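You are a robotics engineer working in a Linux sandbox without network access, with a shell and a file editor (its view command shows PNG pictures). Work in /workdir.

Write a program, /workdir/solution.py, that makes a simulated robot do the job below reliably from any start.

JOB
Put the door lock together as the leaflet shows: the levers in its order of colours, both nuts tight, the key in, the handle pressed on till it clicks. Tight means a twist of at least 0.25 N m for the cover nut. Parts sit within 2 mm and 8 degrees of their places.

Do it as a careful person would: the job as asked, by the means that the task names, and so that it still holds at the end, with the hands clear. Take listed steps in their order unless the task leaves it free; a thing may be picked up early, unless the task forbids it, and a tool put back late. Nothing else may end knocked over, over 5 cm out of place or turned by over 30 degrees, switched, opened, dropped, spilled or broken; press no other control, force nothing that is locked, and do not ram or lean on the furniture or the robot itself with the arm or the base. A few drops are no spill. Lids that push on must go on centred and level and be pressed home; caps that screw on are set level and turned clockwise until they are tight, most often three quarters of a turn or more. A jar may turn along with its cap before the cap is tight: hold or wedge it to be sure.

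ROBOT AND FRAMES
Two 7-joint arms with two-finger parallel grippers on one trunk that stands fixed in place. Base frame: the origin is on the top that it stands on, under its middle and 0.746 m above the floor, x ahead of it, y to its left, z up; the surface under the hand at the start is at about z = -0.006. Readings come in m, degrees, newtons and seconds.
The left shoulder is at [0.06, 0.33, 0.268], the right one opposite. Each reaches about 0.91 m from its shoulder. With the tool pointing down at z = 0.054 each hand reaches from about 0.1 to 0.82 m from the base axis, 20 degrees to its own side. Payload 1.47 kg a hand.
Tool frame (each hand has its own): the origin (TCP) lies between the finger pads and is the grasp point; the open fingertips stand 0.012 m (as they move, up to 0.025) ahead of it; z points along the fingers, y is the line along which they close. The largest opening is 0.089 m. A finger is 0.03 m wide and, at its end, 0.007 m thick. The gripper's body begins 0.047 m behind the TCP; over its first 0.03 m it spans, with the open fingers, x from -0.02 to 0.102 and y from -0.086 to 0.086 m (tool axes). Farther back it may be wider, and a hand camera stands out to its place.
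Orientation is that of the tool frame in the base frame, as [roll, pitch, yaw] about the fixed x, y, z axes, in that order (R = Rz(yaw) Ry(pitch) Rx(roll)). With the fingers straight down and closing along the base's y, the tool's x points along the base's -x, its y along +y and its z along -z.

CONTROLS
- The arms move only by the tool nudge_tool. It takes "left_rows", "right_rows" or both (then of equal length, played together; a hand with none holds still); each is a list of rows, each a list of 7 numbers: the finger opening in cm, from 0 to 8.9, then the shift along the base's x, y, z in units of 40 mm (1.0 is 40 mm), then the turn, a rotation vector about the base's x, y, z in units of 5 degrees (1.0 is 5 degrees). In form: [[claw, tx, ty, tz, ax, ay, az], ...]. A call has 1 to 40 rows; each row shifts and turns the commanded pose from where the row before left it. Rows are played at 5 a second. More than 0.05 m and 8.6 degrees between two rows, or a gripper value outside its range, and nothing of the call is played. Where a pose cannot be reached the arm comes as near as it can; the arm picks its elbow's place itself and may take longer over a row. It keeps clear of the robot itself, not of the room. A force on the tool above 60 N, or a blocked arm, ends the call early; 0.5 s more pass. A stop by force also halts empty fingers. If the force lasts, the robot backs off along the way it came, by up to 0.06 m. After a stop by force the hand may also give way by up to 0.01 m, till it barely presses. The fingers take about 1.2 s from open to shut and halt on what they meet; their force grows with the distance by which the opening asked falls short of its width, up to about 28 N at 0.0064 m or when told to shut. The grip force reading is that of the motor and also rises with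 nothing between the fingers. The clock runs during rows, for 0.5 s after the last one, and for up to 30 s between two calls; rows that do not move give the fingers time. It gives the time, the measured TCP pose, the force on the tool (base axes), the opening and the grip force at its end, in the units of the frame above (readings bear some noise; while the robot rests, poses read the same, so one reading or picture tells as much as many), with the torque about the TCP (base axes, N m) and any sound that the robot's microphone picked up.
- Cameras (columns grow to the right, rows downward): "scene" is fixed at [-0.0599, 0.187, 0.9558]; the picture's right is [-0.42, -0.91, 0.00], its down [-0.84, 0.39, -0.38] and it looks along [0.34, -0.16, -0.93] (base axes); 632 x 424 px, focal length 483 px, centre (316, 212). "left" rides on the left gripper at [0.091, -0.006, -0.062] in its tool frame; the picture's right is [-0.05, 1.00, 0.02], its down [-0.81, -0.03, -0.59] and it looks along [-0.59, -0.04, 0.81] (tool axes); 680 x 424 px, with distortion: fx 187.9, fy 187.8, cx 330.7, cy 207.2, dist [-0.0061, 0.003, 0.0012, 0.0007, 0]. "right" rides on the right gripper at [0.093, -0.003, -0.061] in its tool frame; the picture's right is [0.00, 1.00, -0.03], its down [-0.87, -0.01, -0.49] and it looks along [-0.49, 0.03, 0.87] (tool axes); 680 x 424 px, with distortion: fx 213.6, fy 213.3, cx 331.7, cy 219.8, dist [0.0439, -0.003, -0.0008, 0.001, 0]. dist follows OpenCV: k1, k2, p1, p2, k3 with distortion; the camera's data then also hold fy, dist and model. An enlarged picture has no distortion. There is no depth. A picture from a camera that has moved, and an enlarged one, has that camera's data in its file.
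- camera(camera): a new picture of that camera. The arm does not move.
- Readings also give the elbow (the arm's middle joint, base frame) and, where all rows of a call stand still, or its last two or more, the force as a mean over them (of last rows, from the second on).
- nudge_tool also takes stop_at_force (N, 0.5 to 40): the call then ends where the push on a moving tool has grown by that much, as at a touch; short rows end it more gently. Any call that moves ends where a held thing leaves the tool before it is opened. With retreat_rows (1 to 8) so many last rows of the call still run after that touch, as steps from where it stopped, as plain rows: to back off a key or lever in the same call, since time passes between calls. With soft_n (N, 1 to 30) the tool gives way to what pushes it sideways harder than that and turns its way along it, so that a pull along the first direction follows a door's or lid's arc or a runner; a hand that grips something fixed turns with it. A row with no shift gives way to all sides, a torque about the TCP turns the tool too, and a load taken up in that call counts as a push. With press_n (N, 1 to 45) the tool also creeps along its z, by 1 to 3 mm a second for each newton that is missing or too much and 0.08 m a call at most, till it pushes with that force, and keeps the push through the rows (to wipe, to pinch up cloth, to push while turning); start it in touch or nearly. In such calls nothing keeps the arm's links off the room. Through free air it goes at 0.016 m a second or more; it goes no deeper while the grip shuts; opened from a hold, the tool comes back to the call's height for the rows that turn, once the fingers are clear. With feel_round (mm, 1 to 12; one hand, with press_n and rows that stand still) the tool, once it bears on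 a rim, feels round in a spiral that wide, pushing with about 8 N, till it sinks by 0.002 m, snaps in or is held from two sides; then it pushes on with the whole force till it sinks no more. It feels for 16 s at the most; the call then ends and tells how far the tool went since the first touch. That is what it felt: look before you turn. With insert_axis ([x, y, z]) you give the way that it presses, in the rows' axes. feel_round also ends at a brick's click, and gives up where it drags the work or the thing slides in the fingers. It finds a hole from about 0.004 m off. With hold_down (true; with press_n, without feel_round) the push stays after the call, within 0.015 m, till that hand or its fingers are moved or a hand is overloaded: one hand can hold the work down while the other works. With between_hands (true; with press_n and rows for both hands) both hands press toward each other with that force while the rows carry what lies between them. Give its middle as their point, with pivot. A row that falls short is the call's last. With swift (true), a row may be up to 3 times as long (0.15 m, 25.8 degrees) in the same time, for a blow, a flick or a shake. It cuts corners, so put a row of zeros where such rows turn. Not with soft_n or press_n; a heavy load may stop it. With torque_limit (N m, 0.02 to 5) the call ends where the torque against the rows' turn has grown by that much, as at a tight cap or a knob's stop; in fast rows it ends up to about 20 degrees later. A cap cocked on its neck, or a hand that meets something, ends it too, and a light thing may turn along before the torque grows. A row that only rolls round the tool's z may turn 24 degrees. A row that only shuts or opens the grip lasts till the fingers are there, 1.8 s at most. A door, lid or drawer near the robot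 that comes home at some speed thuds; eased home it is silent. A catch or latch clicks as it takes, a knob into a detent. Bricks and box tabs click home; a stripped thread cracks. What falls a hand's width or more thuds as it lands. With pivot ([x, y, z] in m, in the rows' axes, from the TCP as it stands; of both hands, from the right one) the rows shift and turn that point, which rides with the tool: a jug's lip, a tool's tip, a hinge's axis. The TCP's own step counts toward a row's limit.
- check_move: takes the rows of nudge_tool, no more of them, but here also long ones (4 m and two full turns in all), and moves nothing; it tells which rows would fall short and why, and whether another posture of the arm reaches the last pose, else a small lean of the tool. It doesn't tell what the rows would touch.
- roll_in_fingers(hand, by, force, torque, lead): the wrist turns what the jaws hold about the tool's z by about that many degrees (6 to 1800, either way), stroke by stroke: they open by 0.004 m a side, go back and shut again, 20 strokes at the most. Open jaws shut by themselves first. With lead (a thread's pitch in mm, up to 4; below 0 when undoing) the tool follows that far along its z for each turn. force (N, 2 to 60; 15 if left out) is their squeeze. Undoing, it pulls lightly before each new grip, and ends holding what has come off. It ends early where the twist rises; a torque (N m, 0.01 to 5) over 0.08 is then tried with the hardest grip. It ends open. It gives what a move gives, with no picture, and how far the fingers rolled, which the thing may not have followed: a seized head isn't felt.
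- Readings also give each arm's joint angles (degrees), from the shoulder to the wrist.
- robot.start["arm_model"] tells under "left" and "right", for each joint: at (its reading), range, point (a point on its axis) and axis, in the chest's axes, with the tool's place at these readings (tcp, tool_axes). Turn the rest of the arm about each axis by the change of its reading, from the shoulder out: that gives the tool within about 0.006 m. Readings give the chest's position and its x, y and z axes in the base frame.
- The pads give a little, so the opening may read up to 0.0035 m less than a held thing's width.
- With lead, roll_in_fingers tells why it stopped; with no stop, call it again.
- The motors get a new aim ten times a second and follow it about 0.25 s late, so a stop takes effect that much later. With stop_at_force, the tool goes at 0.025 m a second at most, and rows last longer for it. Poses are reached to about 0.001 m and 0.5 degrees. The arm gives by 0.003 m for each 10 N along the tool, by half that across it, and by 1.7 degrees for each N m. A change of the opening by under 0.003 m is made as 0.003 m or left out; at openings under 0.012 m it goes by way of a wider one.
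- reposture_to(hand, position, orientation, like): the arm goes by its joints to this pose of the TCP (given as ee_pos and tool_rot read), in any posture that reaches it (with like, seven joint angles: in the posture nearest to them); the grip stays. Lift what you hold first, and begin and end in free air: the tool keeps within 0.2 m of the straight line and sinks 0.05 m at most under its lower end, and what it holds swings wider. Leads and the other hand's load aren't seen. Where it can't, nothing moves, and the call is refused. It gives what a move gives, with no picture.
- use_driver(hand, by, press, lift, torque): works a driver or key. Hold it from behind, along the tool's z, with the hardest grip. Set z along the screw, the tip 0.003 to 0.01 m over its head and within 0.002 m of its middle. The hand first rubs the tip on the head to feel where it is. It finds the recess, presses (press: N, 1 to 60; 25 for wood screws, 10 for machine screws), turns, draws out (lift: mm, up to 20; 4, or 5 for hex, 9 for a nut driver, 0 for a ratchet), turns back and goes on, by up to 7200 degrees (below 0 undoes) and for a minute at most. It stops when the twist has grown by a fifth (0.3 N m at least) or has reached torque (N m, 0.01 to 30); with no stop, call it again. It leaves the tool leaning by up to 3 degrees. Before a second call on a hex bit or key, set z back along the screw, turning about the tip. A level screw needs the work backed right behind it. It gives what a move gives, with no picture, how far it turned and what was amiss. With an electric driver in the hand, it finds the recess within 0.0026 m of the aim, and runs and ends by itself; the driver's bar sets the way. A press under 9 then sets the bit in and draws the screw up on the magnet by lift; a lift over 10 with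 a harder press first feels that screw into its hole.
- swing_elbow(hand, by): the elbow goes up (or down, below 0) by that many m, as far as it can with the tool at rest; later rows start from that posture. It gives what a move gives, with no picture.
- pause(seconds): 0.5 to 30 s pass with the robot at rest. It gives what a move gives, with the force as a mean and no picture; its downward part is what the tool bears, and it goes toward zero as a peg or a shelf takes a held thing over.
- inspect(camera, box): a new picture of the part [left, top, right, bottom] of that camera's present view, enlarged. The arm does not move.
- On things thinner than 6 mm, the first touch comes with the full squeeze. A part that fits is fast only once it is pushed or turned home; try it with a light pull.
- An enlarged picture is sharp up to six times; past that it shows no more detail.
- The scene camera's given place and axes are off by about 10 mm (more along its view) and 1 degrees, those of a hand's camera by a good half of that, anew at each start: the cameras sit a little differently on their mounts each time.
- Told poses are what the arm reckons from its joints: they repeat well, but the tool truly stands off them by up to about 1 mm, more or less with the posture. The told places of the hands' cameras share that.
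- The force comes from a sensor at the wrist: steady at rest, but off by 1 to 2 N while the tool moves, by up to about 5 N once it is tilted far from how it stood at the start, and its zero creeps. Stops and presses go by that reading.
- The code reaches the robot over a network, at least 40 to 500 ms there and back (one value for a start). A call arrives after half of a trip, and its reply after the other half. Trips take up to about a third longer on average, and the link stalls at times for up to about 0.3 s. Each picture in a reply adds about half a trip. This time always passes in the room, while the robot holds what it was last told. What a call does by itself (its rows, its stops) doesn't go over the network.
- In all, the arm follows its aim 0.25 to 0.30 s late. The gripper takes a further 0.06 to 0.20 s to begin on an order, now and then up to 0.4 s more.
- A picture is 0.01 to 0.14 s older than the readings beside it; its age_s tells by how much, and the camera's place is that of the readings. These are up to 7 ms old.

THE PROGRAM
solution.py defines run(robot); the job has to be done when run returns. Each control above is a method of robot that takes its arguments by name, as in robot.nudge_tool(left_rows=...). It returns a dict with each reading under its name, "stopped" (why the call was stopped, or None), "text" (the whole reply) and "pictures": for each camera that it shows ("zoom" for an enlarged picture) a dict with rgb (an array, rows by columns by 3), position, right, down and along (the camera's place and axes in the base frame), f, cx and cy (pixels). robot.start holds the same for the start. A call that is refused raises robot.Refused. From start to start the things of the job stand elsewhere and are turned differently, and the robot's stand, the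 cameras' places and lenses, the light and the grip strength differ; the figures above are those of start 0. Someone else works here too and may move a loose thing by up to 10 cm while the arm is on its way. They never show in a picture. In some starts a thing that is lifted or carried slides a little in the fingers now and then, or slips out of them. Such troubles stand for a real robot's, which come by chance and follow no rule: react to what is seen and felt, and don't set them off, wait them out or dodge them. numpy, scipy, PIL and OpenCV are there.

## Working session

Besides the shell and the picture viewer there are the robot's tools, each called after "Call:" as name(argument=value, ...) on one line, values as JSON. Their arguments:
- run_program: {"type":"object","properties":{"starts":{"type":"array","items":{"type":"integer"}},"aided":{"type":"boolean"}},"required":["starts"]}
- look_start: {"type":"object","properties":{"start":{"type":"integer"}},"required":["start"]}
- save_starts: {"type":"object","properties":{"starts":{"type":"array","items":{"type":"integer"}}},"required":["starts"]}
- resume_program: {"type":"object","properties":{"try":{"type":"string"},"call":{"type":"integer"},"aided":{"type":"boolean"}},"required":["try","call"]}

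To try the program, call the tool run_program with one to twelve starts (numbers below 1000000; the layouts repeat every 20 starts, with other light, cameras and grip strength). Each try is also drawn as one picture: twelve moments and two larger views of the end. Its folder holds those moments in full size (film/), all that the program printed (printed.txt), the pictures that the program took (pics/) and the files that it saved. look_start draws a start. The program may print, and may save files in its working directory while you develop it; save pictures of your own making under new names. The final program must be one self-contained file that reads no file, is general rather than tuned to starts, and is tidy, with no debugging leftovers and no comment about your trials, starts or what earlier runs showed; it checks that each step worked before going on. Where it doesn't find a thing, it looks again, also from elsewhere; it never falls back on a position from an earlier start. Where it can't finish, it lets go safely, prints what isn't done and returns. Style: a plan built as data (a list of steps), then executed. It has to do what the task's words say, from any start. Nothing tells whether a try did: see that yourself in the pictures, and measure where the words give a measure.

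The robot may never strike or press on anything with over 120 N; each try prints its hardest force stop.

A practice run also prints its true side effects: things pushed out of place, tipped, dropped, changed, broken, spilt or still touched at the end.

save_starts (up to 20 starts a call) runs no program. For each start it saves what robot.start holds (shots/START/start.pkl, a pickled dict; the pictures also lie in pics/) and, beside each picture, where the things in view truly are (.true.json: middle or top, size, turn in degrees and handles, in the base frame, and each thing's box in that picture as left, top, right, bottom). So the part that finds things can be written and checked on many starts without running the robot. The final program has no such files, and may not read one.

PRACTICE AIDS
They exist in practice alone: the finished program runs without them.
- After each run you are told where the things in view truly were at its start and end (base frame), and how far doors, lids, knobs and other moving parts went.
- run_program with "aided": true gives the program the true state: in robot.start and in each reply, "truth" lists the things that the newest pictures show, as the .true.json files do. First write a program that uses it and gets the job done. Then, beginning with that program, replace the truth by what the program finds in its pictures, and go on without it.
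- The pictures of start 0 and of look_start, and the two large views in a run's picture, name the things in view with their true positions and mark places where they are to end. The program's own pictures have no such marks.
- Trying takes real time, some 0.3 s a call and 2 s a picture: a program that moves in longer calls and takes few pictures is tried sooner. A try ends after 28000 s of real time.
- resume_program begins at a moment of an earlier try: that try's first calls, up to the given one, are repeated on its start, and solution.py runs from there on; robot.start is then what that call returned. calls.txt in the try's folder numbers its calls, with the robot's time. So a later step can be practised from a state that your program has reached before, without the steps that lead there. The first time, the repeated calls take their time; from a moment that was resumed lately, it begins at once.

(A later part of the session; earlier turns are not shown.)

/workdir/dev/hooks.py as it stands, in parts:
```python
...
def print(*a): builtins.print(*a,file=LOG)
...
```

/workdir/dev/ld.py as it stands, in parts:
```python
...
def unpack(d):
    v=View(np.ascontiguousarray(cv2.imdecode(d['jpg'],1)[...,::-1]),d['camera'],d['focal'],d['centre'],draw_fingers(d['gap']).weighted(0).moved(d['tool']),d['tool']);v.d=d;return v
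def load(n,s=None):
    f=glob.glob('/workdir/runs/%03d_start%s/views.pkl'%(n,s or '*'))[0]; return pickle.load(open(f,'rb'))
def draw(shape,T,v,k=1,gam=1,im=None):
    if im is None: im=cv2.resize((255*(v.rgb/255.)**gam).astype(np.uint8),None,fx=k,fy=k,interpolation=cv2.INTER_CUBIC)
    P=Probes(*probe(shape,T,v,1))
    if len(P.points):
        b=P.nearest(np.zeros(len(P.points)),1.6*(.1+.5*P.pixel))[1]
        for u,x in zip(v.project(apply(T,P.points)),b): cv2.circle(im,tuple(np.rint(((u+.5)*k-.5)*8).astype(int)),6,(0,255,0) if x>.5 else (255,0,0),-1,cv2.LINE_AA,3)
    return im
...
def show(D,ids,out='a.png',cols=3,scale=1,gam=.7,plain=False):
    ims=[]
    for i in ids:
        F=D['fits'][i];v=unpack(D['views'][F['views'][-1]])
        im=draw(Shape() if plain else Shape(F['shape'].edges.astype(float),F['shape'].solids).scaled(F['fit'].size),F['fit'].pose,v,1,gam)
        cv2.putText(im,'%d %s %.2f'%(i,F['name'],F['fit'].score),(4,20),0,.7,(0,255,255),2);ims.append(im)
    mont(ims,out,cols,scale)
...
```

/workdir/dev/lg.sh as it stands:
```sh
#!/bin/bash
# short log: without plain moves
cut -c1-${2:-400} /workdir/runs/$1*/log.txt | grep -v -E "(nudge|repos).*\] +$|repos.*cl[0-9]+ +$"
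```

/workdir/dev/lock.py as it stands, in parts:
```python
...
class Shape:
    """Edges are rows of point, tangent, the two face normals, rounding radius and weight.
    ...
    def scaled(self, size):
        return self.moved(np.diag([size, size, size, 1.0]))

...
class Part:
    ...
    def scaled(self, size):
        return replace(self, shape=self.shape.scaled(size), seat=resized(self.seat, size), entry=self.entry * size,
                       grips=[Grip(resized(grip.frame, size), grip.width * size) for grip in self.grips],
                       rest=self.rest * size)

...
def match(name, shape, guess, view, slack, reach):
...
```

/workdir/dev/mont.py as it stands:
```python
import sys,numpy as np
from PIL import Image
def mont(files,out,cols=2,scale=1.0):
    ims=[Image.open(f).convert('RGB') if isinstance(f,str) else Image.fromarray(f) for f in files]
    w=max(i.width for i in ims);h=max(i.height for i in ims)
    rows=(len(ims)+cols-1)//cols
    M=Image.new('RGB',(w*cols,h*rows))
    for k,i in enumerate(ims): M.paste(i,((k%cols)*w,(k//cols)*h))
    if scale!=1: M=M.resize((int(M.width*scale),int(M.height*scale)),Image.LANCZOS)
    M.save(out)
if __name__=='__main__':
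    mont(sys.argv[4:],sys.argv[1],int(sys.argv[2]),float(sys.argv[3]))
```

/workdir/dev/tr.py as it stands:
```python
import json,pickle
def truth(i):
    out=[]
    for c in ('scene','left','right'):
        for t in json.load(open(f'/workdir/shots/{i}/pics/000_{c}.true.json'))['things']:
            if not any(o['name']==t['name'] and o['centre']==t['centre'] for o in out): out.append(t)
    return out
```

```bash
cd /workdir/dev && export OMP_NUM_THREADS=1 && python3 -c "
from ld import *
D=load(31,45)
show(D,[190,193,196,205,206,216,217,222,223],'a.png',3,0.75)
"
```

```text
(no output)
```

View /workdir/dev/a.png

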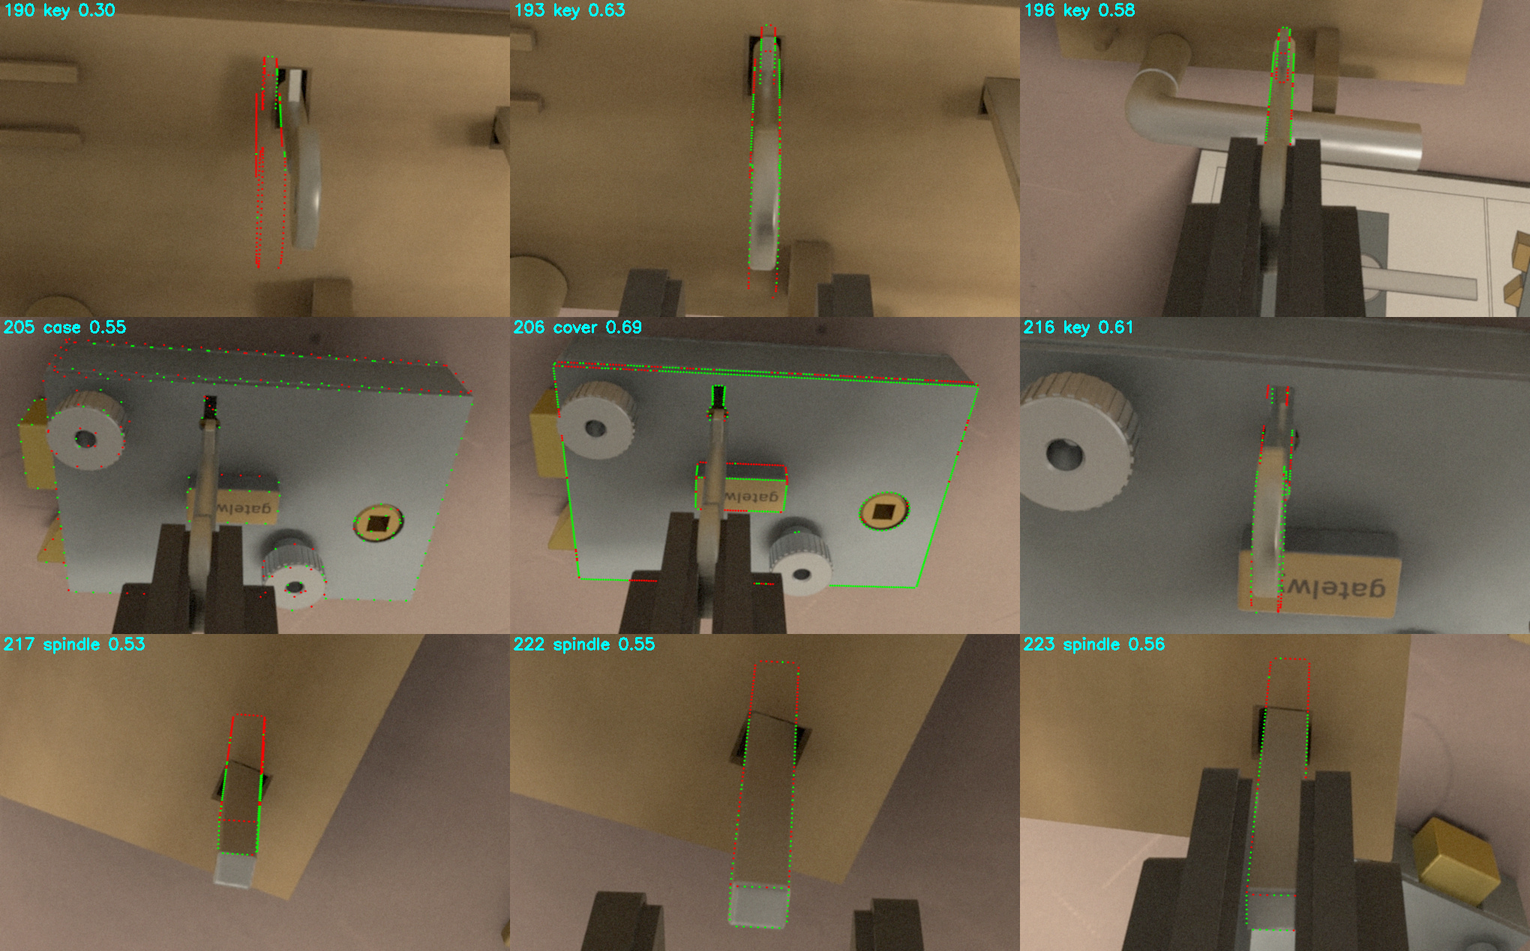

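View /workdir/runs/031_start45/film.png

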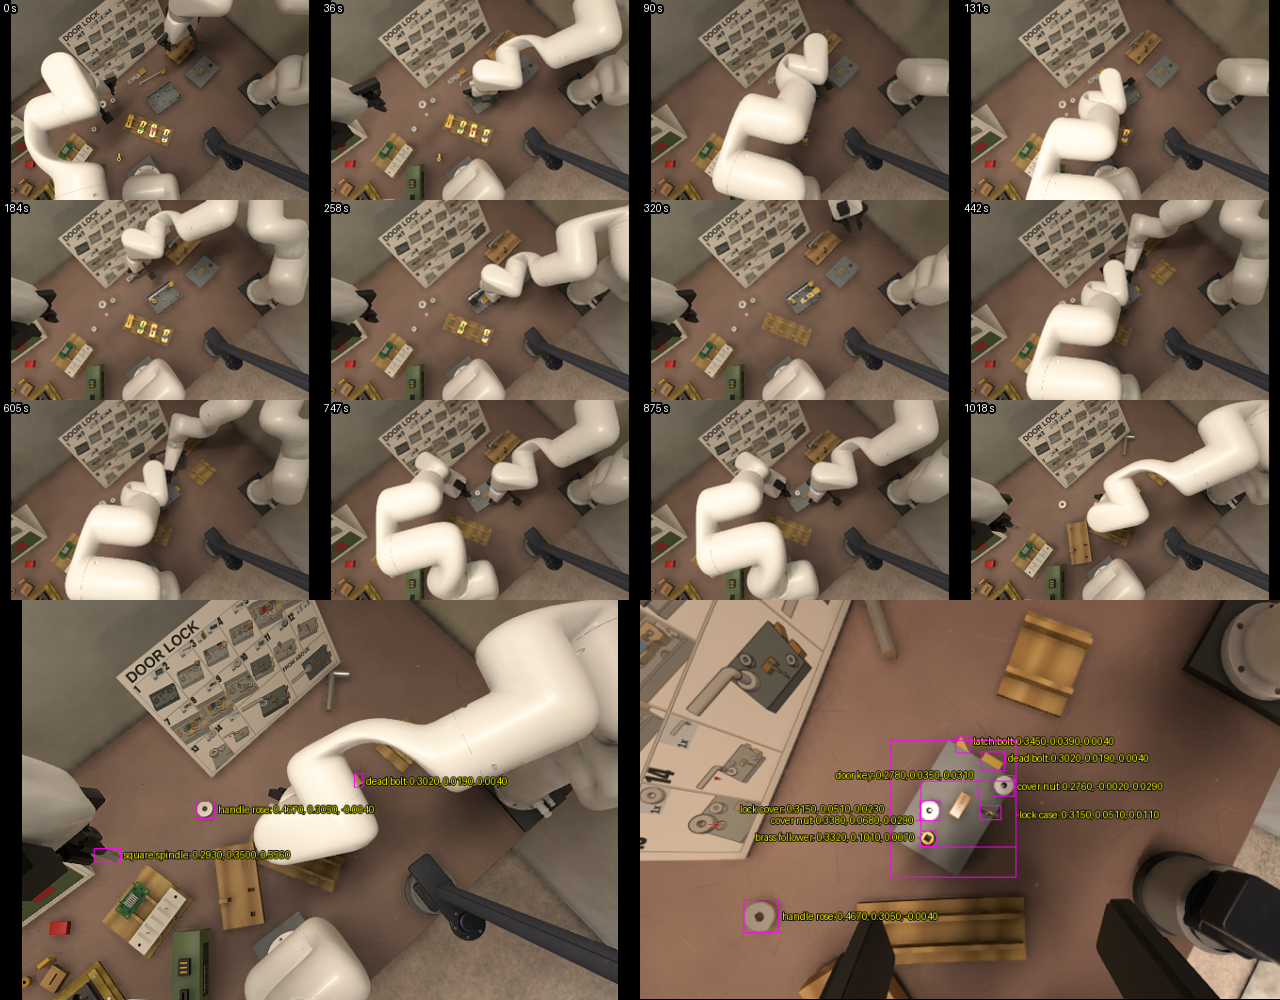

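```bash
cd /workdir && grep -h -i -E "short|reach" runs/0*/log.txt | sed -E 's/^.*(\} |\] +)//' | cut -c1-220 | sort | uniq -c | sort -rn | head -8; echo; grep -h "PRINT held" runs/02[89]*/log.txt runs/03[01]*/log.txt | awk '{gsub(/[\[\]]/," "); if (($3>0.8||$3<-0.8)||($5>0.6||$5<-0.6)||($7>1.2||$7<-1.2)||($8>1.2||$8<-1.2)) print}' ; echo; dev/lg.sh 027 170 | sed -n '/== set_in handle/,$p' | head -40; grep -A22 "== set_in handle" runs/027*/log.txt | grep nudge | cut -c1-100
```

```text
      4 PRINT Trying again: the left hand did not get there: out of reach.
      2 | left hand would fall short: row 30, 31, 32, 33, 34, 35, 36 (row 30: the arm would meet the robot's body; short by 0.004 m and 0.0 degrees; no clear posture reaches the last pose from here)
      1 | right hand would fall short: row 29, 30, 31, 32, 33, 34, 35, 36 (row 29: the arm would meet the other arm; short by 0.005 m and 0.0 degrees; no clear posture reaches the last pose from here)
      1 | right hand would fall short: row 27, 28, 29, 30, 31, 32, 33, 34, 35, 36 (row 27: the arm would meet the other arm; short by 0.005 m and 0.0 degrees; no clear posture reaches the last pose from here)
      1 | right hand would fall short: row 26, 27, 28, 29, 30, 31, 32, 33, 34, 35, 36 (row 26: the arm would meet the other arm; short by 0.005 m and 0.0 degrees; no clear posture reaches the last pose from her
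      1 | right hand would fall short: row 22, 23, 24, 25, 26, 27, 28, 29, 30, 31, 32, 33, 34, 35, 36 (row 22: the arm would meet the other arm; short by 0.005 m and 0.0 degrees; no clear posture reaches the la
      1 | right hand would fall short: row 20, 21, 22, 23, 24, 25, 26, 27, 28, 29, 30, 31, 32, 33, 34, 35, 36 (row 20: the arm would meet the other arm; short by 0.005 m and 0.0 degrees; no clear posture reache
      1 | right hand would fall short: row 2, 3, 4, 5, 6, 7, 8, 9, 10, 11, 12, 13, 14, 15, 16, 17, 18, 19, 20, 21, 22, 23, 24, 25, 26, 27, 28, 29, 30, 31, 32, 33, 34, 35, 36 (row 2: the arm would meet the other

PRINT held  -0.   -1.18 -1.12    0.06 -0.07 -0.12 
PRINT held   0.89 -0.02 -0.42   -0.17 -0.52  0.14 
PRINT held  -0.   -1.2  -2.26    0.04 -0.11  0.16 
PRINT held  -0.12 -0.04  0.74    0.04 -0.32  0.   
PRINT held   0.38 -0.51  1.02   0.05 0.45 0.31 
PRINT held  -1.46 -0.07  0.54    0.03 -0.02 -0.1  
PRINT held  -0.92 -0.1   0.61    0.02 -0.09 -0.07 
PRINT held  -1.53  0.06  0.74   -0.04 -0.14 -0.01 
PRINT held  0.   0.87 0.82   -0.3   0.12 -0.28 
PRINT held  -0.41 -0.11  0.87    0.02  0.39 -0.11 
PRINT held  -1.23 -0.19  0.91    0.03  0.5  -0.06 
PRINT held  -2.66 -0.17  0.79    0.02  0.36 -0.05 
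PRINT held  -1.22 -0.34  0.38   -0.01 -0.55  0.28 
PRINT held  -0.02 -0.    0.77   -0.   -0.36 -0.   
PRINT held  -0.86 -0.42  0.01    0.02 -0.01  0.38 
PRINT held  -0.9  -0.3  -0.03   0.02 0.06 0.25 
PRINT held  -0.   -1.38 -2.98    0.05 -0.07 -0.12 
PRINT held  -0.04  0.   -0.66    0.04  0.3  -0.21 
PRINT held  -0.73 -0.19  1.09   -0.03  0.51  0.07 
PRINT held  -0.36 -0.41  1.08   -0.01  0.48  0.24 
PRINT held   0.14 -0.58  0.9    0.03 0.24 0.47 
PRINT held  -1.03 -0.5   1.      0.03 -0.31  0.33 
PRINT held  -0.66  0.02  0.81   -0.   -0.53 -0.   
PRINT held  -0.88  0.05 -0.34    0.01 -0.15 -0.01 
PRINT held  -0.16  0.01  0.67    0.02 -0.42  0.   
PRINT held  0.21 1.03 0.75    1.17 -0.14 -1.04 
PRINT held   0.   -0.45 -0.88   -0.05  0.05 -0.3  
PRINT held  -1.19 -0.45  0.73   0.04 0.22 0.38 
PRINT held  -1.43 -0.1   0.5     0.04  0.03 -0.09 
PRINT held  -0.8  -0.46  0.65   -0.01  0.27  0.45 
PRINT held   0.24 -0.46 -0.61    0.18 -0.2  -0.13 
PRINT held   0.13  0.06 -1.29    0.13  0.14 -0.14 
PRINT held  -0.01 -0.94 -1.54    0.08 -0.2  -0.21 
PRINT held  -0.08 -0.4   1.02   -0.05 -0.17  0.34 
PRINT held  -0.61 -0.38  0.82    0.03 -0.43  0.33 
PRINT held   0.14 -0.    1.01   -0.   -0.61  0.   
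PRINT held   0.01  0.04 -0.66   -0.01 -0.41 -0.01 
PRINT held   0.09  0.03 -0.7    -0.04 -0.27  0.02 
PRINT held  -0.    0.26 -3.77   -0.03 -0.11 -0.27 

== set_in handle call 804 cpu 24
      fit82 v82 handle: 0.72 seen 198 [ 1.94  1.15 -0.05] [0.03 0.01 0.22] 
      fit83 v83 handle: 0.71 seen 198 [-0.29 -0.01 -0.1 ] [ 0.1  -0.11  0.01] 
   #813 t1319 r nudge [ 552.  -557.1   74.3] g29.7 F [0.2 0.1 0.1] {'stop_at_force': 5} 
      fit84 v84 handle: 0.71 seen 168 [-0.11 -0.02  0.05] [-0.1   0.25  0.24] 
      fit85 v85 handle: 0.64 seen 151 [-1.24 -0.07  0.11] [-0.02 -0.31 -0.05] 
PRINT held [-1.32 -0.12  0.8 ] [-0.12 -0.06  0.19]
      fit86 v86 handle: 0.65 seen 150 [-0.07  0.04  0.07] [-0.02 -0.08 -0.01] 
      fit87 v87 case: 0.69 seen 585 [-0.81 -1.29 -0.8 ] [ 0.02 -0.02 -0.53] 
      fit88 v88 spindle: 0.75 seen 33 [ 0.23 -0.3  -0.01] [0.12 0.51 0.59] 
      fit89 v89 handle: 0.66 seen 169 [-0.08  0.03  0.03] [-0.07 -0.04  0.03] 
      fit90 v90 case: 0.70 seen 494 [ 0.14  0.23 -0.16] [ 0.03 -0.01 -0.02] 
      fit91 v91 spindle: 0.72 seen 23 [-0.21  0.01  0.  ] [-0.11  0.04  0.04] 
PRINT depth [ 0.51  0.81 26.69] [-0.18 -0.04  1.16]
   #828 t1339 r nudge [ 321.2 -232.4   90.5] g17.1 F [0.  0.2 0.9] {'stop_at_force': 4.0} stopped in row 27 (right hand) TOUCH
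PRINT depth [0.27 1.01 2.28] [-0.08 -0.04  1.16]
      fit92 v92 case: 0.64 seen 546 [0.62 0.81 0.2 ] [ 0.02 -0.   -0.66] 
      fit93 v93 handle: 0.48 seen 198 [ 0.47 -0.69 -0.03] [-0.25 -0.04  1.04] 
PRINT FITTED handle [ 0.48  0.06 -0.  ] [-0.25 -0.04  1.04]
== press_home handle call 833 cpu 25
      fit94 v94 case: 0.64 seen 586 [0.64 1.15 0.73] [ 0.01 -0.01  0.3 ] 
      fit95 v95 handle: 0.57 seen 200 [ 0.26 -0.36 -2.66] [-0.1  -0.12  0.24] 
   #842 t1362 l nudge [ 326.2 -243.4  112.6] g0.0 F [-0.4  0.4  1.2] {'stop_at_force': 4.0} stopped in row 11 (left hand) TOUCH
   #843 t1366 l nudge [ 326.8 -246.7  111.3] g0.0 F [-1.6  2.3 14.7] {'press_n': 15} heard: snap
PRINT right_joint angles: [-37.8, -34.5, 19.3, 79.9, -0.4, 135.1, 1.6]
right_elbow: [-0.0279, -0.2401, 0.5379]
left joints allow a turn about the tool's z of: [190.0, -200.0]
chest position: [-0.0001, -0.0001, 0.268]
chest axes: [[1.0, 0.0, 0.0002], [0.0, 1.0, -0.0001], [-0.0002, 0.0001, 1.0]]
heard: snap [-1.6  2.3 14.7]
   #844 t1369 l nudge [ 328.3 -248.9  111.2] g0.0 F [-2.4  4.2 30. ] {'press_n': 30} 
PRINT nger_force: 0.1
right_joint angles: [-37.8, -34.5, 19.3, 79.9, -0.4, 135.1, 1.6]
right_elbow: [-0.0279, -0.2401, 0.5379]
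left joints allow a turn about the tool's z of: [190.0, -200.0]
chest position: [-0.0002, 0.0, 0.268]
chest axes: [[1.0, 0.0, 0.0003], [0.0, 1.0, -0.0002], [-0.0003, 0.0002, 1.0]] [-2.4  4.2 30. ]
   #845 t1372 l nudge [ 330.2 -253.3  111.2] g0.0 F [-2.1  5.3 44.9] {'press_n': 45} 
PRINT nger_force: 0.0
right_joint angles: [-37.8, -34.5, 19.3, 79.9, -0.4, 135.1, 1.6]
   #808 t1313 r nudge [ 551.  -555.2  160.5] g29.7 F [0.1 0.1 0. ]  
   #810 t1315 r nudge [ 552.7 -557.2  111.8] g29.7 F [0.  0.1 0.4]  
   #812 t1317 r nudge [ 552.2 -556.9  100.5] g29.7 F [-0.2  0.2  0.3]  
   #813 t1319 r nudge [ 552.  -557.1   74.3] g29.7 F [0.2 0.1 0.1] {'stop_at_force': 5} 
   #814 t1321 r nudge [ 552.  -557.1   74.5] g17.1 F [0.  0.2 0.1]  
   #816 t1323 r nudge [ 552.4 -557.3  101.5] g17.1 F [ 0.1  0.1 -0.3]  
   #817 t1324 r nudge [ 552.7 -557.5  154.4] g17.1 F [ 0.1  0.3 -0.6]  
   #823 t1331 r nudge [ 320.3 -232.4  126.9] g17.1 F [ 0.3  0.2 -0.1]  
```

```bash
cd /workdir && sed -n '/== set_in follower/,/== set_in dead/p' runs/031_start46/log.txt | cut -c1-330 | grep -v repos; grep -h "heard" runs/0[23]*/log.txt | sed 's/.*heard/heard/' | sort | uniq -c
```

```text
== set_in follower call 76 cpu 39
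   #82 t141 r nudge [486.2 205.1 141.9] g30.8 F [-0.1  0.1  0.2]  
      fit15 v41 follower: 0.86 seen 240 [-0.86 -0.61 -0.34] [-0.06  0.08  1.24] 
   #84 t144 r nudge [487.4 205.3  59.9] g30.8 F [ 0.   0.5 -0.1]  
      fit16 v42 follower: 0.81 seen 233 [ 0.04 -0.12 -0.42] [-0.04  0.02  0.11] 
   #86 t146 r nudge [487.6 205.4  48. ] g30.8 F [0.3 0.3 0.3]  
   #87 t147 r nudge [487.2 204.9  35.9] g30.8 F [0.1 0.3 0.1] {'stop_at_force': 5} 
   #88 t149 r nudge [487.3 205.   36.2] g18.1 F [0.1 0.3 0.2]  
   #89 t151 r nudge [486.9 205.1  69.7] g18.1 F [ 0.   0.2 -0.4]  
   #90 t153 r nudge [487.  205.  136.5] g18.1 F [ 0.1  0.3 -0.3]  
      fit17 v43 follower: 0.77 seen 186 [-0.26  0.03 -0.13] [-0.1   0.36 -0.05] 
PRINT held [-0.36  0.01  0.16] [-0.1   0.36 -0.05]
      fit18 v44 follower: 0.61 seen 177 [-0.13 -0.02 -0.29] [-0.03  0.09  0.18] 
      fit19 v45 case: 0.73 seen 1435 [-0.73 -0.18 -0.63] [0.01 0.01 0.02] 
   #95 t162 r nudge [239.8  25.3  75.5] g17.7 F [ 0.1  0.1 -0.5]  
      fit20 v46 follower: 0.59 seen 178 [-0.13 -0.01 -0.17] [-0.02 -0.08  0.11] 
      fit21 v47 case: 0.71 seen 1375 [ 0.33 -0.12 -0.35] [ 0.01  0.02 -0.  ] 
   #98 t164 r nudge [240.2  24.5  63.1] g17.7 F [ 0.2 -0.2 -0.6]  
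PRINT depth [ 0.44 -0.27 23.72] [-0.27  0.07 -0.11]
   #99 t169 r nudge [240.5  25.3  45.4] g17.7 F [0.  0.1 0.3] {'stop_at_force': 4.0} stopped in row 21 (right hand) TOUCH
PRINT depth [-0.26  0.31  6.02] [-0.17  0.07 -0.11]
      fit22 v48 follower: 0.66 seen 178 [-0.1   0.02 -0.08] [ 0.08 -0.02  0.09] 
   #101 t176 r nudge [244.5  28.5  38.7] g17.7 F [-0.2 -0.3  0.5] {'press_n': 5, 'insert_axis': [0, 0, -1], 'feel_round': 3} the right tool went since the first touch: [0.0035, 0.0025, -0.0066] stopped in row 1 (right hand): it sank and bears again, or is held from two sides; the commanded pose is now the measured one
      fit23 v49 follower: 0.60 seen 184 [-0.43 -0.04  0.15] [0.04 0.51 0.23] 
PRINT depth [-3.18  4.78 -0.99] [-0.11  0.61  0.29]
   #103 t178 r nudge [244.5  28.5  38.7] g22.8 F [ 0.  -0.1  0.2]  
   #104 t180 r nudge [244.1  28.1  54.2] g22.8 F [0.4 0.2 0.1]  
   #105 t182 r nudge [243.8  28.2  77.1] g22.8 F [ 0.1  0.1 -0.1]  
   #106 t183 r nudge [244.2  28.7 122.4] g22.8 F [ 0.1  0.1 -0.2]  
      fit24 v50 case: 0.67 seen 1433 [-2.05  3.11  0.21] [-0.01  0.   -1.34] 
      fit25 v51 follower: 0.77 seen 221 [-1.44  0.4   0.06] [-0.03  0.17  7.73] 
PRINT FITTED follower [-0.49  0.46  0.06] [-0.03  0.17  7.73]
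== set_in spring call 108 cpu 41
   #115 t200 l nudge [ 325.5 -261.   124.1] g39.5 F [-0.3  0.  -0.1]  
      fit26 v52 spring: 0.59 seen 342 [ 0.5  -1.26 -0.31] [ 0.   -0.02  0.37] 
   #117 t202 l nudge [ 326.9 -260.5   66.3] g39.5 F [-0.2  0.3  0. ]  
      fit27 v53 spring: 0.63 seen 341 [-0.15 -0.78 -0.47] [-0.   -0.04 -0.11] 
   #119 t204 l nudge [ 326.9 -261.3   53.8] g39.5 F [-0.4  0.1 -0.1]  
   #120 t205 l nudge [ 326.7 -261.6   43.2] g39.5 F [-0.3  0.1  0.3] {'stop_at_force': 5} 
   #121 t207 l nudge [ 327.5 -261.6   44.1] g26.4 F [-1.2 -0.2  2.4]  
   #122 t209 l nudge [ 326.4 -261.1   69.6] g26.4 F [-0.5  0.1 -0.4]  
   #123 t210 l nudge [ 327.4 -260.9  123.1] g26.4 F [-0.3  0.2 -0.3]  
      fit28 v54 spring: 0.67 seen 335 [-0.45  0.09 -0.29] [ 0.05  0.05 -0.3 ] 
PRINT held [ 0.   -0.45 -0.88] [-0.05  0.05 -0.3 ]
      fit29 v55 spring: 0.67 seen 340 [-1.11 -0.06 -0.5 ] [-0.07 -0.07 -0.28] 
      fit30 v56 case: 0.64 seen 1429 [ 1.01 -0.92  0.9 ] [-0.   -0.02 -0.05] 
   #128 t219 l nudge [280.9 -55.9  63.2] g26.4 F [-0.5  0.  -0.2]  
      fit31 v57 spring: 0.69 seen 340 [-0.51 -0.12 -0.4 ] [-0.04 -0.01 -0.02] 
      fit32 v58 case: 0.63 seen 1163 [-0.05  0.15 -0.33] [-0.01 -0.01  0.01] 
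   #131 t222 l nudge [281.8 -56.   50.5] g26.4 F [-0.4  0.2 -0.2]  
PRINT depth [-0.22 -0.   16.1 ] [ 0.02 -0.03 -0.26]
   #132 t224 l nudge [282.1 -56.6  45.1] g26.4 F [-0.5  0.4  0.3] {'stop_at_force': 4.0} stopped in row 9 (left hand) TOUCH
PRINT depth [ 0.43  0.18 10.7 ] [ 0.02 -0.03 -0.26]
   #133 t226 l nudge [282.2 -56.7  45. ] g31.5 F [-0.4  0.1 -0.2]  
   #134 t227 l nudge [281.9 -56.1  70.6] g31.5 F [-0.5  0.3  0. ]  
   #135 t229 l nudge [282.1 -55.6 121.3] g31.5 F [-0.6  0.3 -0.1]  
      fit33 v59 case: 0.62 seen 1583 [-0.07 -0.06 -0.09] [ 0.   -0.01 -0.02] 
      fit34 v60 spring: 0.44 seen 341 [-1.88 -0.18 -0.01] [ 0.   -0.   -0.29] 
      fit35 v60 spring: 0.44 seen 343 [-2.08 -3.29  0.26] [ 0.02 -0.21  0.24] 
      fit36 v60 spring: 0.45 seen 342 [0.69 0.06 0.01] [ 0.    0.01 -1.06] 
PRINT FITTED spring [-1.39 -3.22  0.27] [ 0.02 -0.21 -0.82]
== set_in dead bolt call 137 cpu 42
      1 heard: snap
      1 heard: snap [-1.6  2.3 14.7]
      1 heard: thud, thud
```

```bash
cd /workdir/dev && cat > stat.py <<'E'
import re,glob,sys,collections,numpy as np
S=collections.defaultdict(list)
for pat in sys.argv[1:]:
  for f in glob.glob('/workdir/runs/%s*/log.txt'%pat):
    best={};held=False;tag=''
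    for l in open(f):
        if l.startswith('== '): tag=l.split(' call')[0][3:]
        m=re.match(r' +fit\d+ v(\d+) ([a-z ]+): ([\d.]+) seen (\d+)',l)
        if m:
            n=re.sub('^(red|blue|green|yellow|first|second) ','',m[2]);k=(m[1],n);best[k]=max(best.get(k,0),float(m[3]))
    for (v,n),s in best.items(): S[n].append((s,f.split('/')[3][-8:].replace('start','')+':'+v))
for n,v in S.items():
    v.sort();a=np.array([x[0] for x in v]);print('%-11s n%4d'%(n,len(a)),np.percentile(a,[5,25,50,90]).round(2),' '.join('%.2f@%s'%x for x in v[:5]))
E
mv stat.py scores.py; python3 scores.py 027 028 029 030 031; sed -n '1,/== set_in latch/p' ../runs/031_start55/log.txt | cut -c1-150 | grep -v -E "repos|nudge" | head -30
```

```text
case        n 310 [0.53 0.6  0.64 0.72] 0.19@_47:181 0.35@_45:197 0.49@_45:118 0.49@_45:137 0.49@_45:141
nut         n  87 [0.64 0.72 0.75 0.8 ] 0.56@_31:17 0.62@_31:15 0.63@_47:160 0.63@_47:174 0.64@_31:20
key         n  15 [0.42 0.56 0.62 0.79] 0.42@_45:180 0.42@_45:190 0.55@_45:186 0.55@_45:189 0.57@_31:48
cover       n  19 [0.69 0.74 0.77 0.87] 0.67@_45:114 0.69@_45:188 0.70@_45:116 0.71@_45:119 0.73@_45:113
spindle     n  15 [0.55 0.59 0.67 0.76] 0.53@_31:60 0.56@_45:194 0.56@_45:195 0.57@_45:193 0.61@_45:196
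follower    n  62 [0.65 0.75 0.78 0.84] 0.59@_46:46 0.60@_46:49 0.61@_46:44 0.65@_43:50 0.65@_43:52
rose        n   7 [0.81 0.82 0.84 0.88] 0.81@_31:74 0.82@_31:77 0.83@_31:73 0.84@_31:70 0.85@_31:81
handle      n  12 [0.53 0.63 0.64 0.71] 0.48@_31:93 0.57@_31:95 0.63@_31:103 0.63@_31:99 0.64@_31:101
gauge       n  56 [0.67 0.69 0.7  0.75] 0.45@_55:16 0.66@_40:18 0.67@_40:19 0.67@_60:18 0.68@_40:16
latch bolt  n  70 [0.65 0.7  0.74 0.78] 0.18@_43:31 0.29@_42:35 0.37@_42:34 0.64@_45:38 0.67@_45:30
spring      n  68 [0.37 0.56 0.61 0.69] 0.04@_42:62 0.07@_43:70 0.32@_43:57 0.32@_43:63 0.45@_46:60
dead bolt   n  62 [0.76 0.78 0.81 0.84] 0.74@_40:63 0.76@_40:62 0.76@_42:78 0.76@_60:65 0.76@_60:69
lever       n 199 [0.79 0.83 0.86 0.89] 0.27@_44:86 0.36@_44:99 0.43@_47:97 0.77@_40:99 0.77@_43:103
spacer      n  30 [0.59 0.66 0.73 0.84] 0.52@_43:133 0.56@_45:107 0.62@_43:129 0.62@_43:131 0.63@_47:109
   cand  0.48(268,-41,-98) 0.36(269,-40,81) 0.24(284,-225,70) 0.21(283,-224,-109) 0.20(292,141,-1)
      fit0 v16 gauge: 0.45 seen 1451 [ 0.26  0.91 -3.96] [ 0.04 -0.58  0.3 ] 
      fit1 v17 gauge: 0.72 seen 1463 [-1.2  -1.06 -4.12] [ 0.35  0.63 -0.32] 
      fit2 v18 gauge: 0.71 seen 1456 [-0.03 -0.42  0.56] [ 0.01  0.13 -0.03] 
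      fit3 v19 gauge: 0.71 seen 1447 [ 0.21 -0.06  0.1 ] [ 0.05  0.04 -0.04] 
PRINT Trying again: the leaflet's colours cannot be read.
   cand  0.67(268,-41,-98) 0.35(268,-39,81) 0.27(281,-225,70) 0.22(284,-223,-109) 0.22(367,456,179)
      fit4 v38 gauge: 0.73 seen 1457 [-1.43  0.07  2.41] [ 0.38  0.1  -0.15] 
      fit5 v39 gauge: 0.71 seen 1452 [ 0.32 -0.05  0.29] [ 0.06  0.08 -0.03] 
      fit6 v40 gauge: 0.70 seen 1461 [ 0.24 -0.56  0.34] [-0.02  0.01 -0.02] 
      fit7 v41 gauge: 0.70 seen 1451 [0.16 0.   0.53] [0.03 0.   0.01] 
PRINT Trying again: the leaflet's colours cannot be read.
   cand  0.71(268,-40,-98) 0.38(268,-40,81) 0.26(283,-225,70) 0.21(283,-224,-109) 0.20(373,458,-2)
      fit8 v60 gauge: 0.69 seen 1445 [ 0.53 -1.76  0.29] [-0.06 -0.02 -0.14] 
      fit9 v61 gauge: 0.70 seen 1437 [ 0.13 -0.17 -0.1 ] [-0.09 -0.02 -0.05] 
      fit10 v62 gauge: 0.69 seen 1435 [0.19 0.15 0.05] [-0.02 -0.05  0.01] 
      fit11 v63 gauge: 0.70 seen 1440 [-0.09 -0.17 -0.3 ] [-0.    0.04 -0.01] 
PRINT Trying again: the leaflet's colours cannot be read.
   cand  0.71(268,-40,-98) 0.37(268,-40,81) 0.23(283,-225,70) 0.22(283,-224,-109) 0.20(366,451,0)
      fit12 v82 gauge: 0.71 seen 1444 [ 0.58 -1.73  0.29] [-0.07 -0.02 -0.16] 
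      fit13 v83 gauge: 0.70 seen 1437 [-0.01 -0.24 -0.1 ] [-0.05  0.01 -0.01] 
      fit14 v84 gauge: 0.69 seen 1435 [-0.11  0.05 -0.02] [-0.02 -0.02  0.02] 
      fit15 v85 gauge: 0.69 seen 1437 [ 0.03 -0.13 -0.12] [-0.06 -0.02 -0.  ] 
PRINT Trying again: the leaflet's colours cannot be read.
   cand  0.71(268,-40,-98) 0.40(268,-40,81) 0.25(282,-227,70) 0.21(283,-224,-109) 0.19(355,143,-179)
      fit16 v104 gauge: 0.69 seen 1446 [ 0.68 -1.89  0.32] [-0.05  0.02 -0.15] 
      fit17 v105 gauge: 0.70 seen 1440 [-0.07  0.01 -0.14] [-0.08 -0.02 -0.04] 
      fit18 v106 gauge: 0.69 seen 1439 [ 0.06  0.01 -0.01] [-0.02 -0.09  0.02] 
      fit19 v107 gauge: 0.69 seen 1438 [-0.06  0.06 -0.22] [-0.01  0.03 -0.  ] 
PRINT Stopped: the leaflet's colours cannot be read. Not done: set_in latch bolt, set_in follower, set_in spring, set_in dead bolt, set_in levers, set
```

```bash
cd /workdir && grep -B8 -A8 "v97 " runs/031_start47/log.txt | cut -c1-140 | grep -v repos; echo; grep -B3 -A8 "v31 latch" runs/028_start43/log.txt | cut -c1-140| grep -v repos; echo;  grep -B3 -A5 "v34 latch" runs/028_start42/log.txt | cut -c1-140| grep -v repos
```

```text
   #261 t447 r nudge [ 242.2 -369.9  125.8] g29.6 F [-0.5  0.4 -0.4]  
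      fit69 v95 case: 0.61 seen 1566 [-0.23 -0.13 -0.09] [-0.01  0.02 -0.04] 
      fit70 v96 green lever: 0.84 seen 195 [-0.8  -0.02  0.17] [-0.    0.32  0.16] 
PRINT FITTED green lever [-0.8  -0.09  0.29] [-0.    0.32  0.16]
== set_in blue lever call 263 cpu 47
   #266 t456 r nudge [ 303.9 -190.5  129.8] g37.6 F [-0.5  0.1  0. ]  
      fit71 v97 blue lever: 0.30 seen 207 [-1.67 -1.25  0.15] [0.   0.05 0.94] 
      fit72 v97 blue lever: 0.24 seen 201 [-1.56 -7.25  0.38] [-0.14 -0.08  8.8 ] 
      fit73 v97 blue lever: 0.43 seen 206 [ 0.05 -2.7   0.26] [-0.03  0.08 -3.89] 
   #268 t458 r nudge [ 298.3 -186.2   57.6] g37.6 F [-0.6  0.2  0.1]  
      fit74 v98 blue lever: 0.52 seen 184 [-0.1   0.15  0.12] [-0.07 -0.   -0.46] 
      fit75 v98 blue lever: 0.87 seen 182 [0.34 0.42 0.47] [ 0.22 -0.23 -4.53] 
      fit76 v98 blue lever: 0.88 seen 182 [0.05 0.01 0.04] [ 0.03 -0.02 -0.1 ] 
   #270 t460 r nudge [ 295.5 -185.8   47.3] g37.6 F [-0.3 -0.1  0.1]  
   #271 t464 r nudge [ 295.6 -185.6   39.3] g37.6 F [-0.5  0.2  0.2] {'stop_at_force': 3} stopped in row 14 (right hand) TOUCH
   #272 t466 r nudge [ 295.7 -185.2   40.1] g23.6 F [-0.8  0.7  2.3]  
   #273 t468 r nudge [ 295.2 -185.8   67.7] g23.6 F [-0.4 -0.1 -0.4]  

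   #49 t70 l nudge [378.1 -34.9 140.3] g41.5 F [ 0.  -0.2  0.2]  head pan, tilt: [1.8, 64.5]
      fit4 v30 latch bolt: 0.75 seen 225 [-1.54  1.39  0.6 ] [0.07 0.1  0.03] 
   #51 t72 l nudge [379.7 -33.9  59. ] g41.5 F [-0.1  0.1  0. ]  head pan, tilt: [1.8, 64.5]
      fit5 v31 latch bolt: 0.12 seen 227 [ 0.02 -0.18 -0.01] [ 0.01 -0.01  0.22] 
      fit6 v31 latch bolt: 0.17 seen 227 [-2.85  2.49  0.22] [-0.05  0.45 -0.23] 
      fit7 v31 latch bolt: 0.18 seen 227 [ 0.01  0.29 -0.08] [-0.    0.04  0.14] 
PRINT Trying again: the latch bolt is not where it should be.
   #53 t73 l nudge [380.  -33.9  82.2] g41.5 F [-0.3  0.   0.4]  head pan, tilt: [1.8, 64.5]
   #54 t74 l nudge [379.8 -33.6 125.5] g41.5 F [-0.2  0.   0. ]  head pan, tilt: [1.8, 64.5]
   #56 t79 l nudge [355.3 -12.8 210.9] g88.7 F [-0.1 -0.2 -0.2]  head pan, tilt: [1.8, 64.5]
   cand latch bolt 0.75(415,-76,-83) 0.50(414,-70,-83) 0.41(529,-4,87) 0.40(534,104,86) 0.39(533,96,86)
   #62 t88 l nudge [415.4 -91.4 140.2] g42.2 F [-0.1  0.1  0.3]  head pan, tilt: [1.8, 64.5]

   #62 t106 r nudge [ 500.2 -295.3  140.8] g41.2 F [-0.1  0.2  0. ]  
      fit4 v34 latch bolt: 0.37 seen 227 [-1.59  1.38 -0.07] [ 0.02 -0.02 -0.03] 
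      fit5 v34 latch bolt: 0.36 seen 226 [-3.75  1.17 -1.05] [-0.82 -0.05 -0.27] 
      fit6 v34 latch bolt: 0.37 seen 223 [ 0.14 -0.05 -0.09] [-0.08  0.01 -0.01] 
   #64 t108 r nudge [ 498.6 -296.4   58.1] g41.2 F [-0.1  0.4  0.9]  
      fit7 v35 latch bolt: 0.25 seen 232 [ 0.12 -1.12  0.54] [ 0.03 -0.12 -0.87] 
      fit8 v35 latch bolt: 0.28 seen 233 [ 1.07 -2.17 -0.11] [ 0.24 -0.25 -1.19] 
      fit9 v35 latch bolt: 0.29 seen 234 [-0.01 -0.09 -0.08] [ 0.02 -0.01 -0.03] 
PRINT Trying again: the latch bolt is not where it should be.
```

```bash
cd /workdir/dev && export OMP_NUM_THREADS=1 && cat >> ld.py <<'E'
def showm(L,out='a.png',cols=3,scale=.75,gam=.7):
    """L: (run,start,view) -> best fit in that view"""
    ims=[];cache={}
    for r,s,n in L:
        if (r,s) not in cache: cache.clear();cache[r,s]=load(r,s)
        D=cache[r,s];v=unpack(D['views'][n]);Fs=[F for F in D['fits'] if F['views'][-1]==n]
        F=max(Fs,key=lambda F:F['fit'].score) if Fs else None
        im=draw(Shape(F['shape'].edges.astype(float),F['shape'].solids).scaled(F['fit'].size),F['fit'].pose,v,1,gam) if F else np.uint8(255*(v.rgb/255)**gam)
        cv2.putText(im,'%d:%d %s'%(s,n,'%s %.2f'%(F['name'],F['fit'].score) if F else ''),(4,20),0,.7,(0,255,255),2);ims.append(im)
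    mont(ims,out,cols,scale)
E
python3 -c "
from ld import *
showm([(31,47,97),(28,43,31),(28,43,57),(28,43,70),(28,42,34),(28,42,62),(31,46,60),(31,45,118),(27,31,93)])
"
```

```text
(no output)
```

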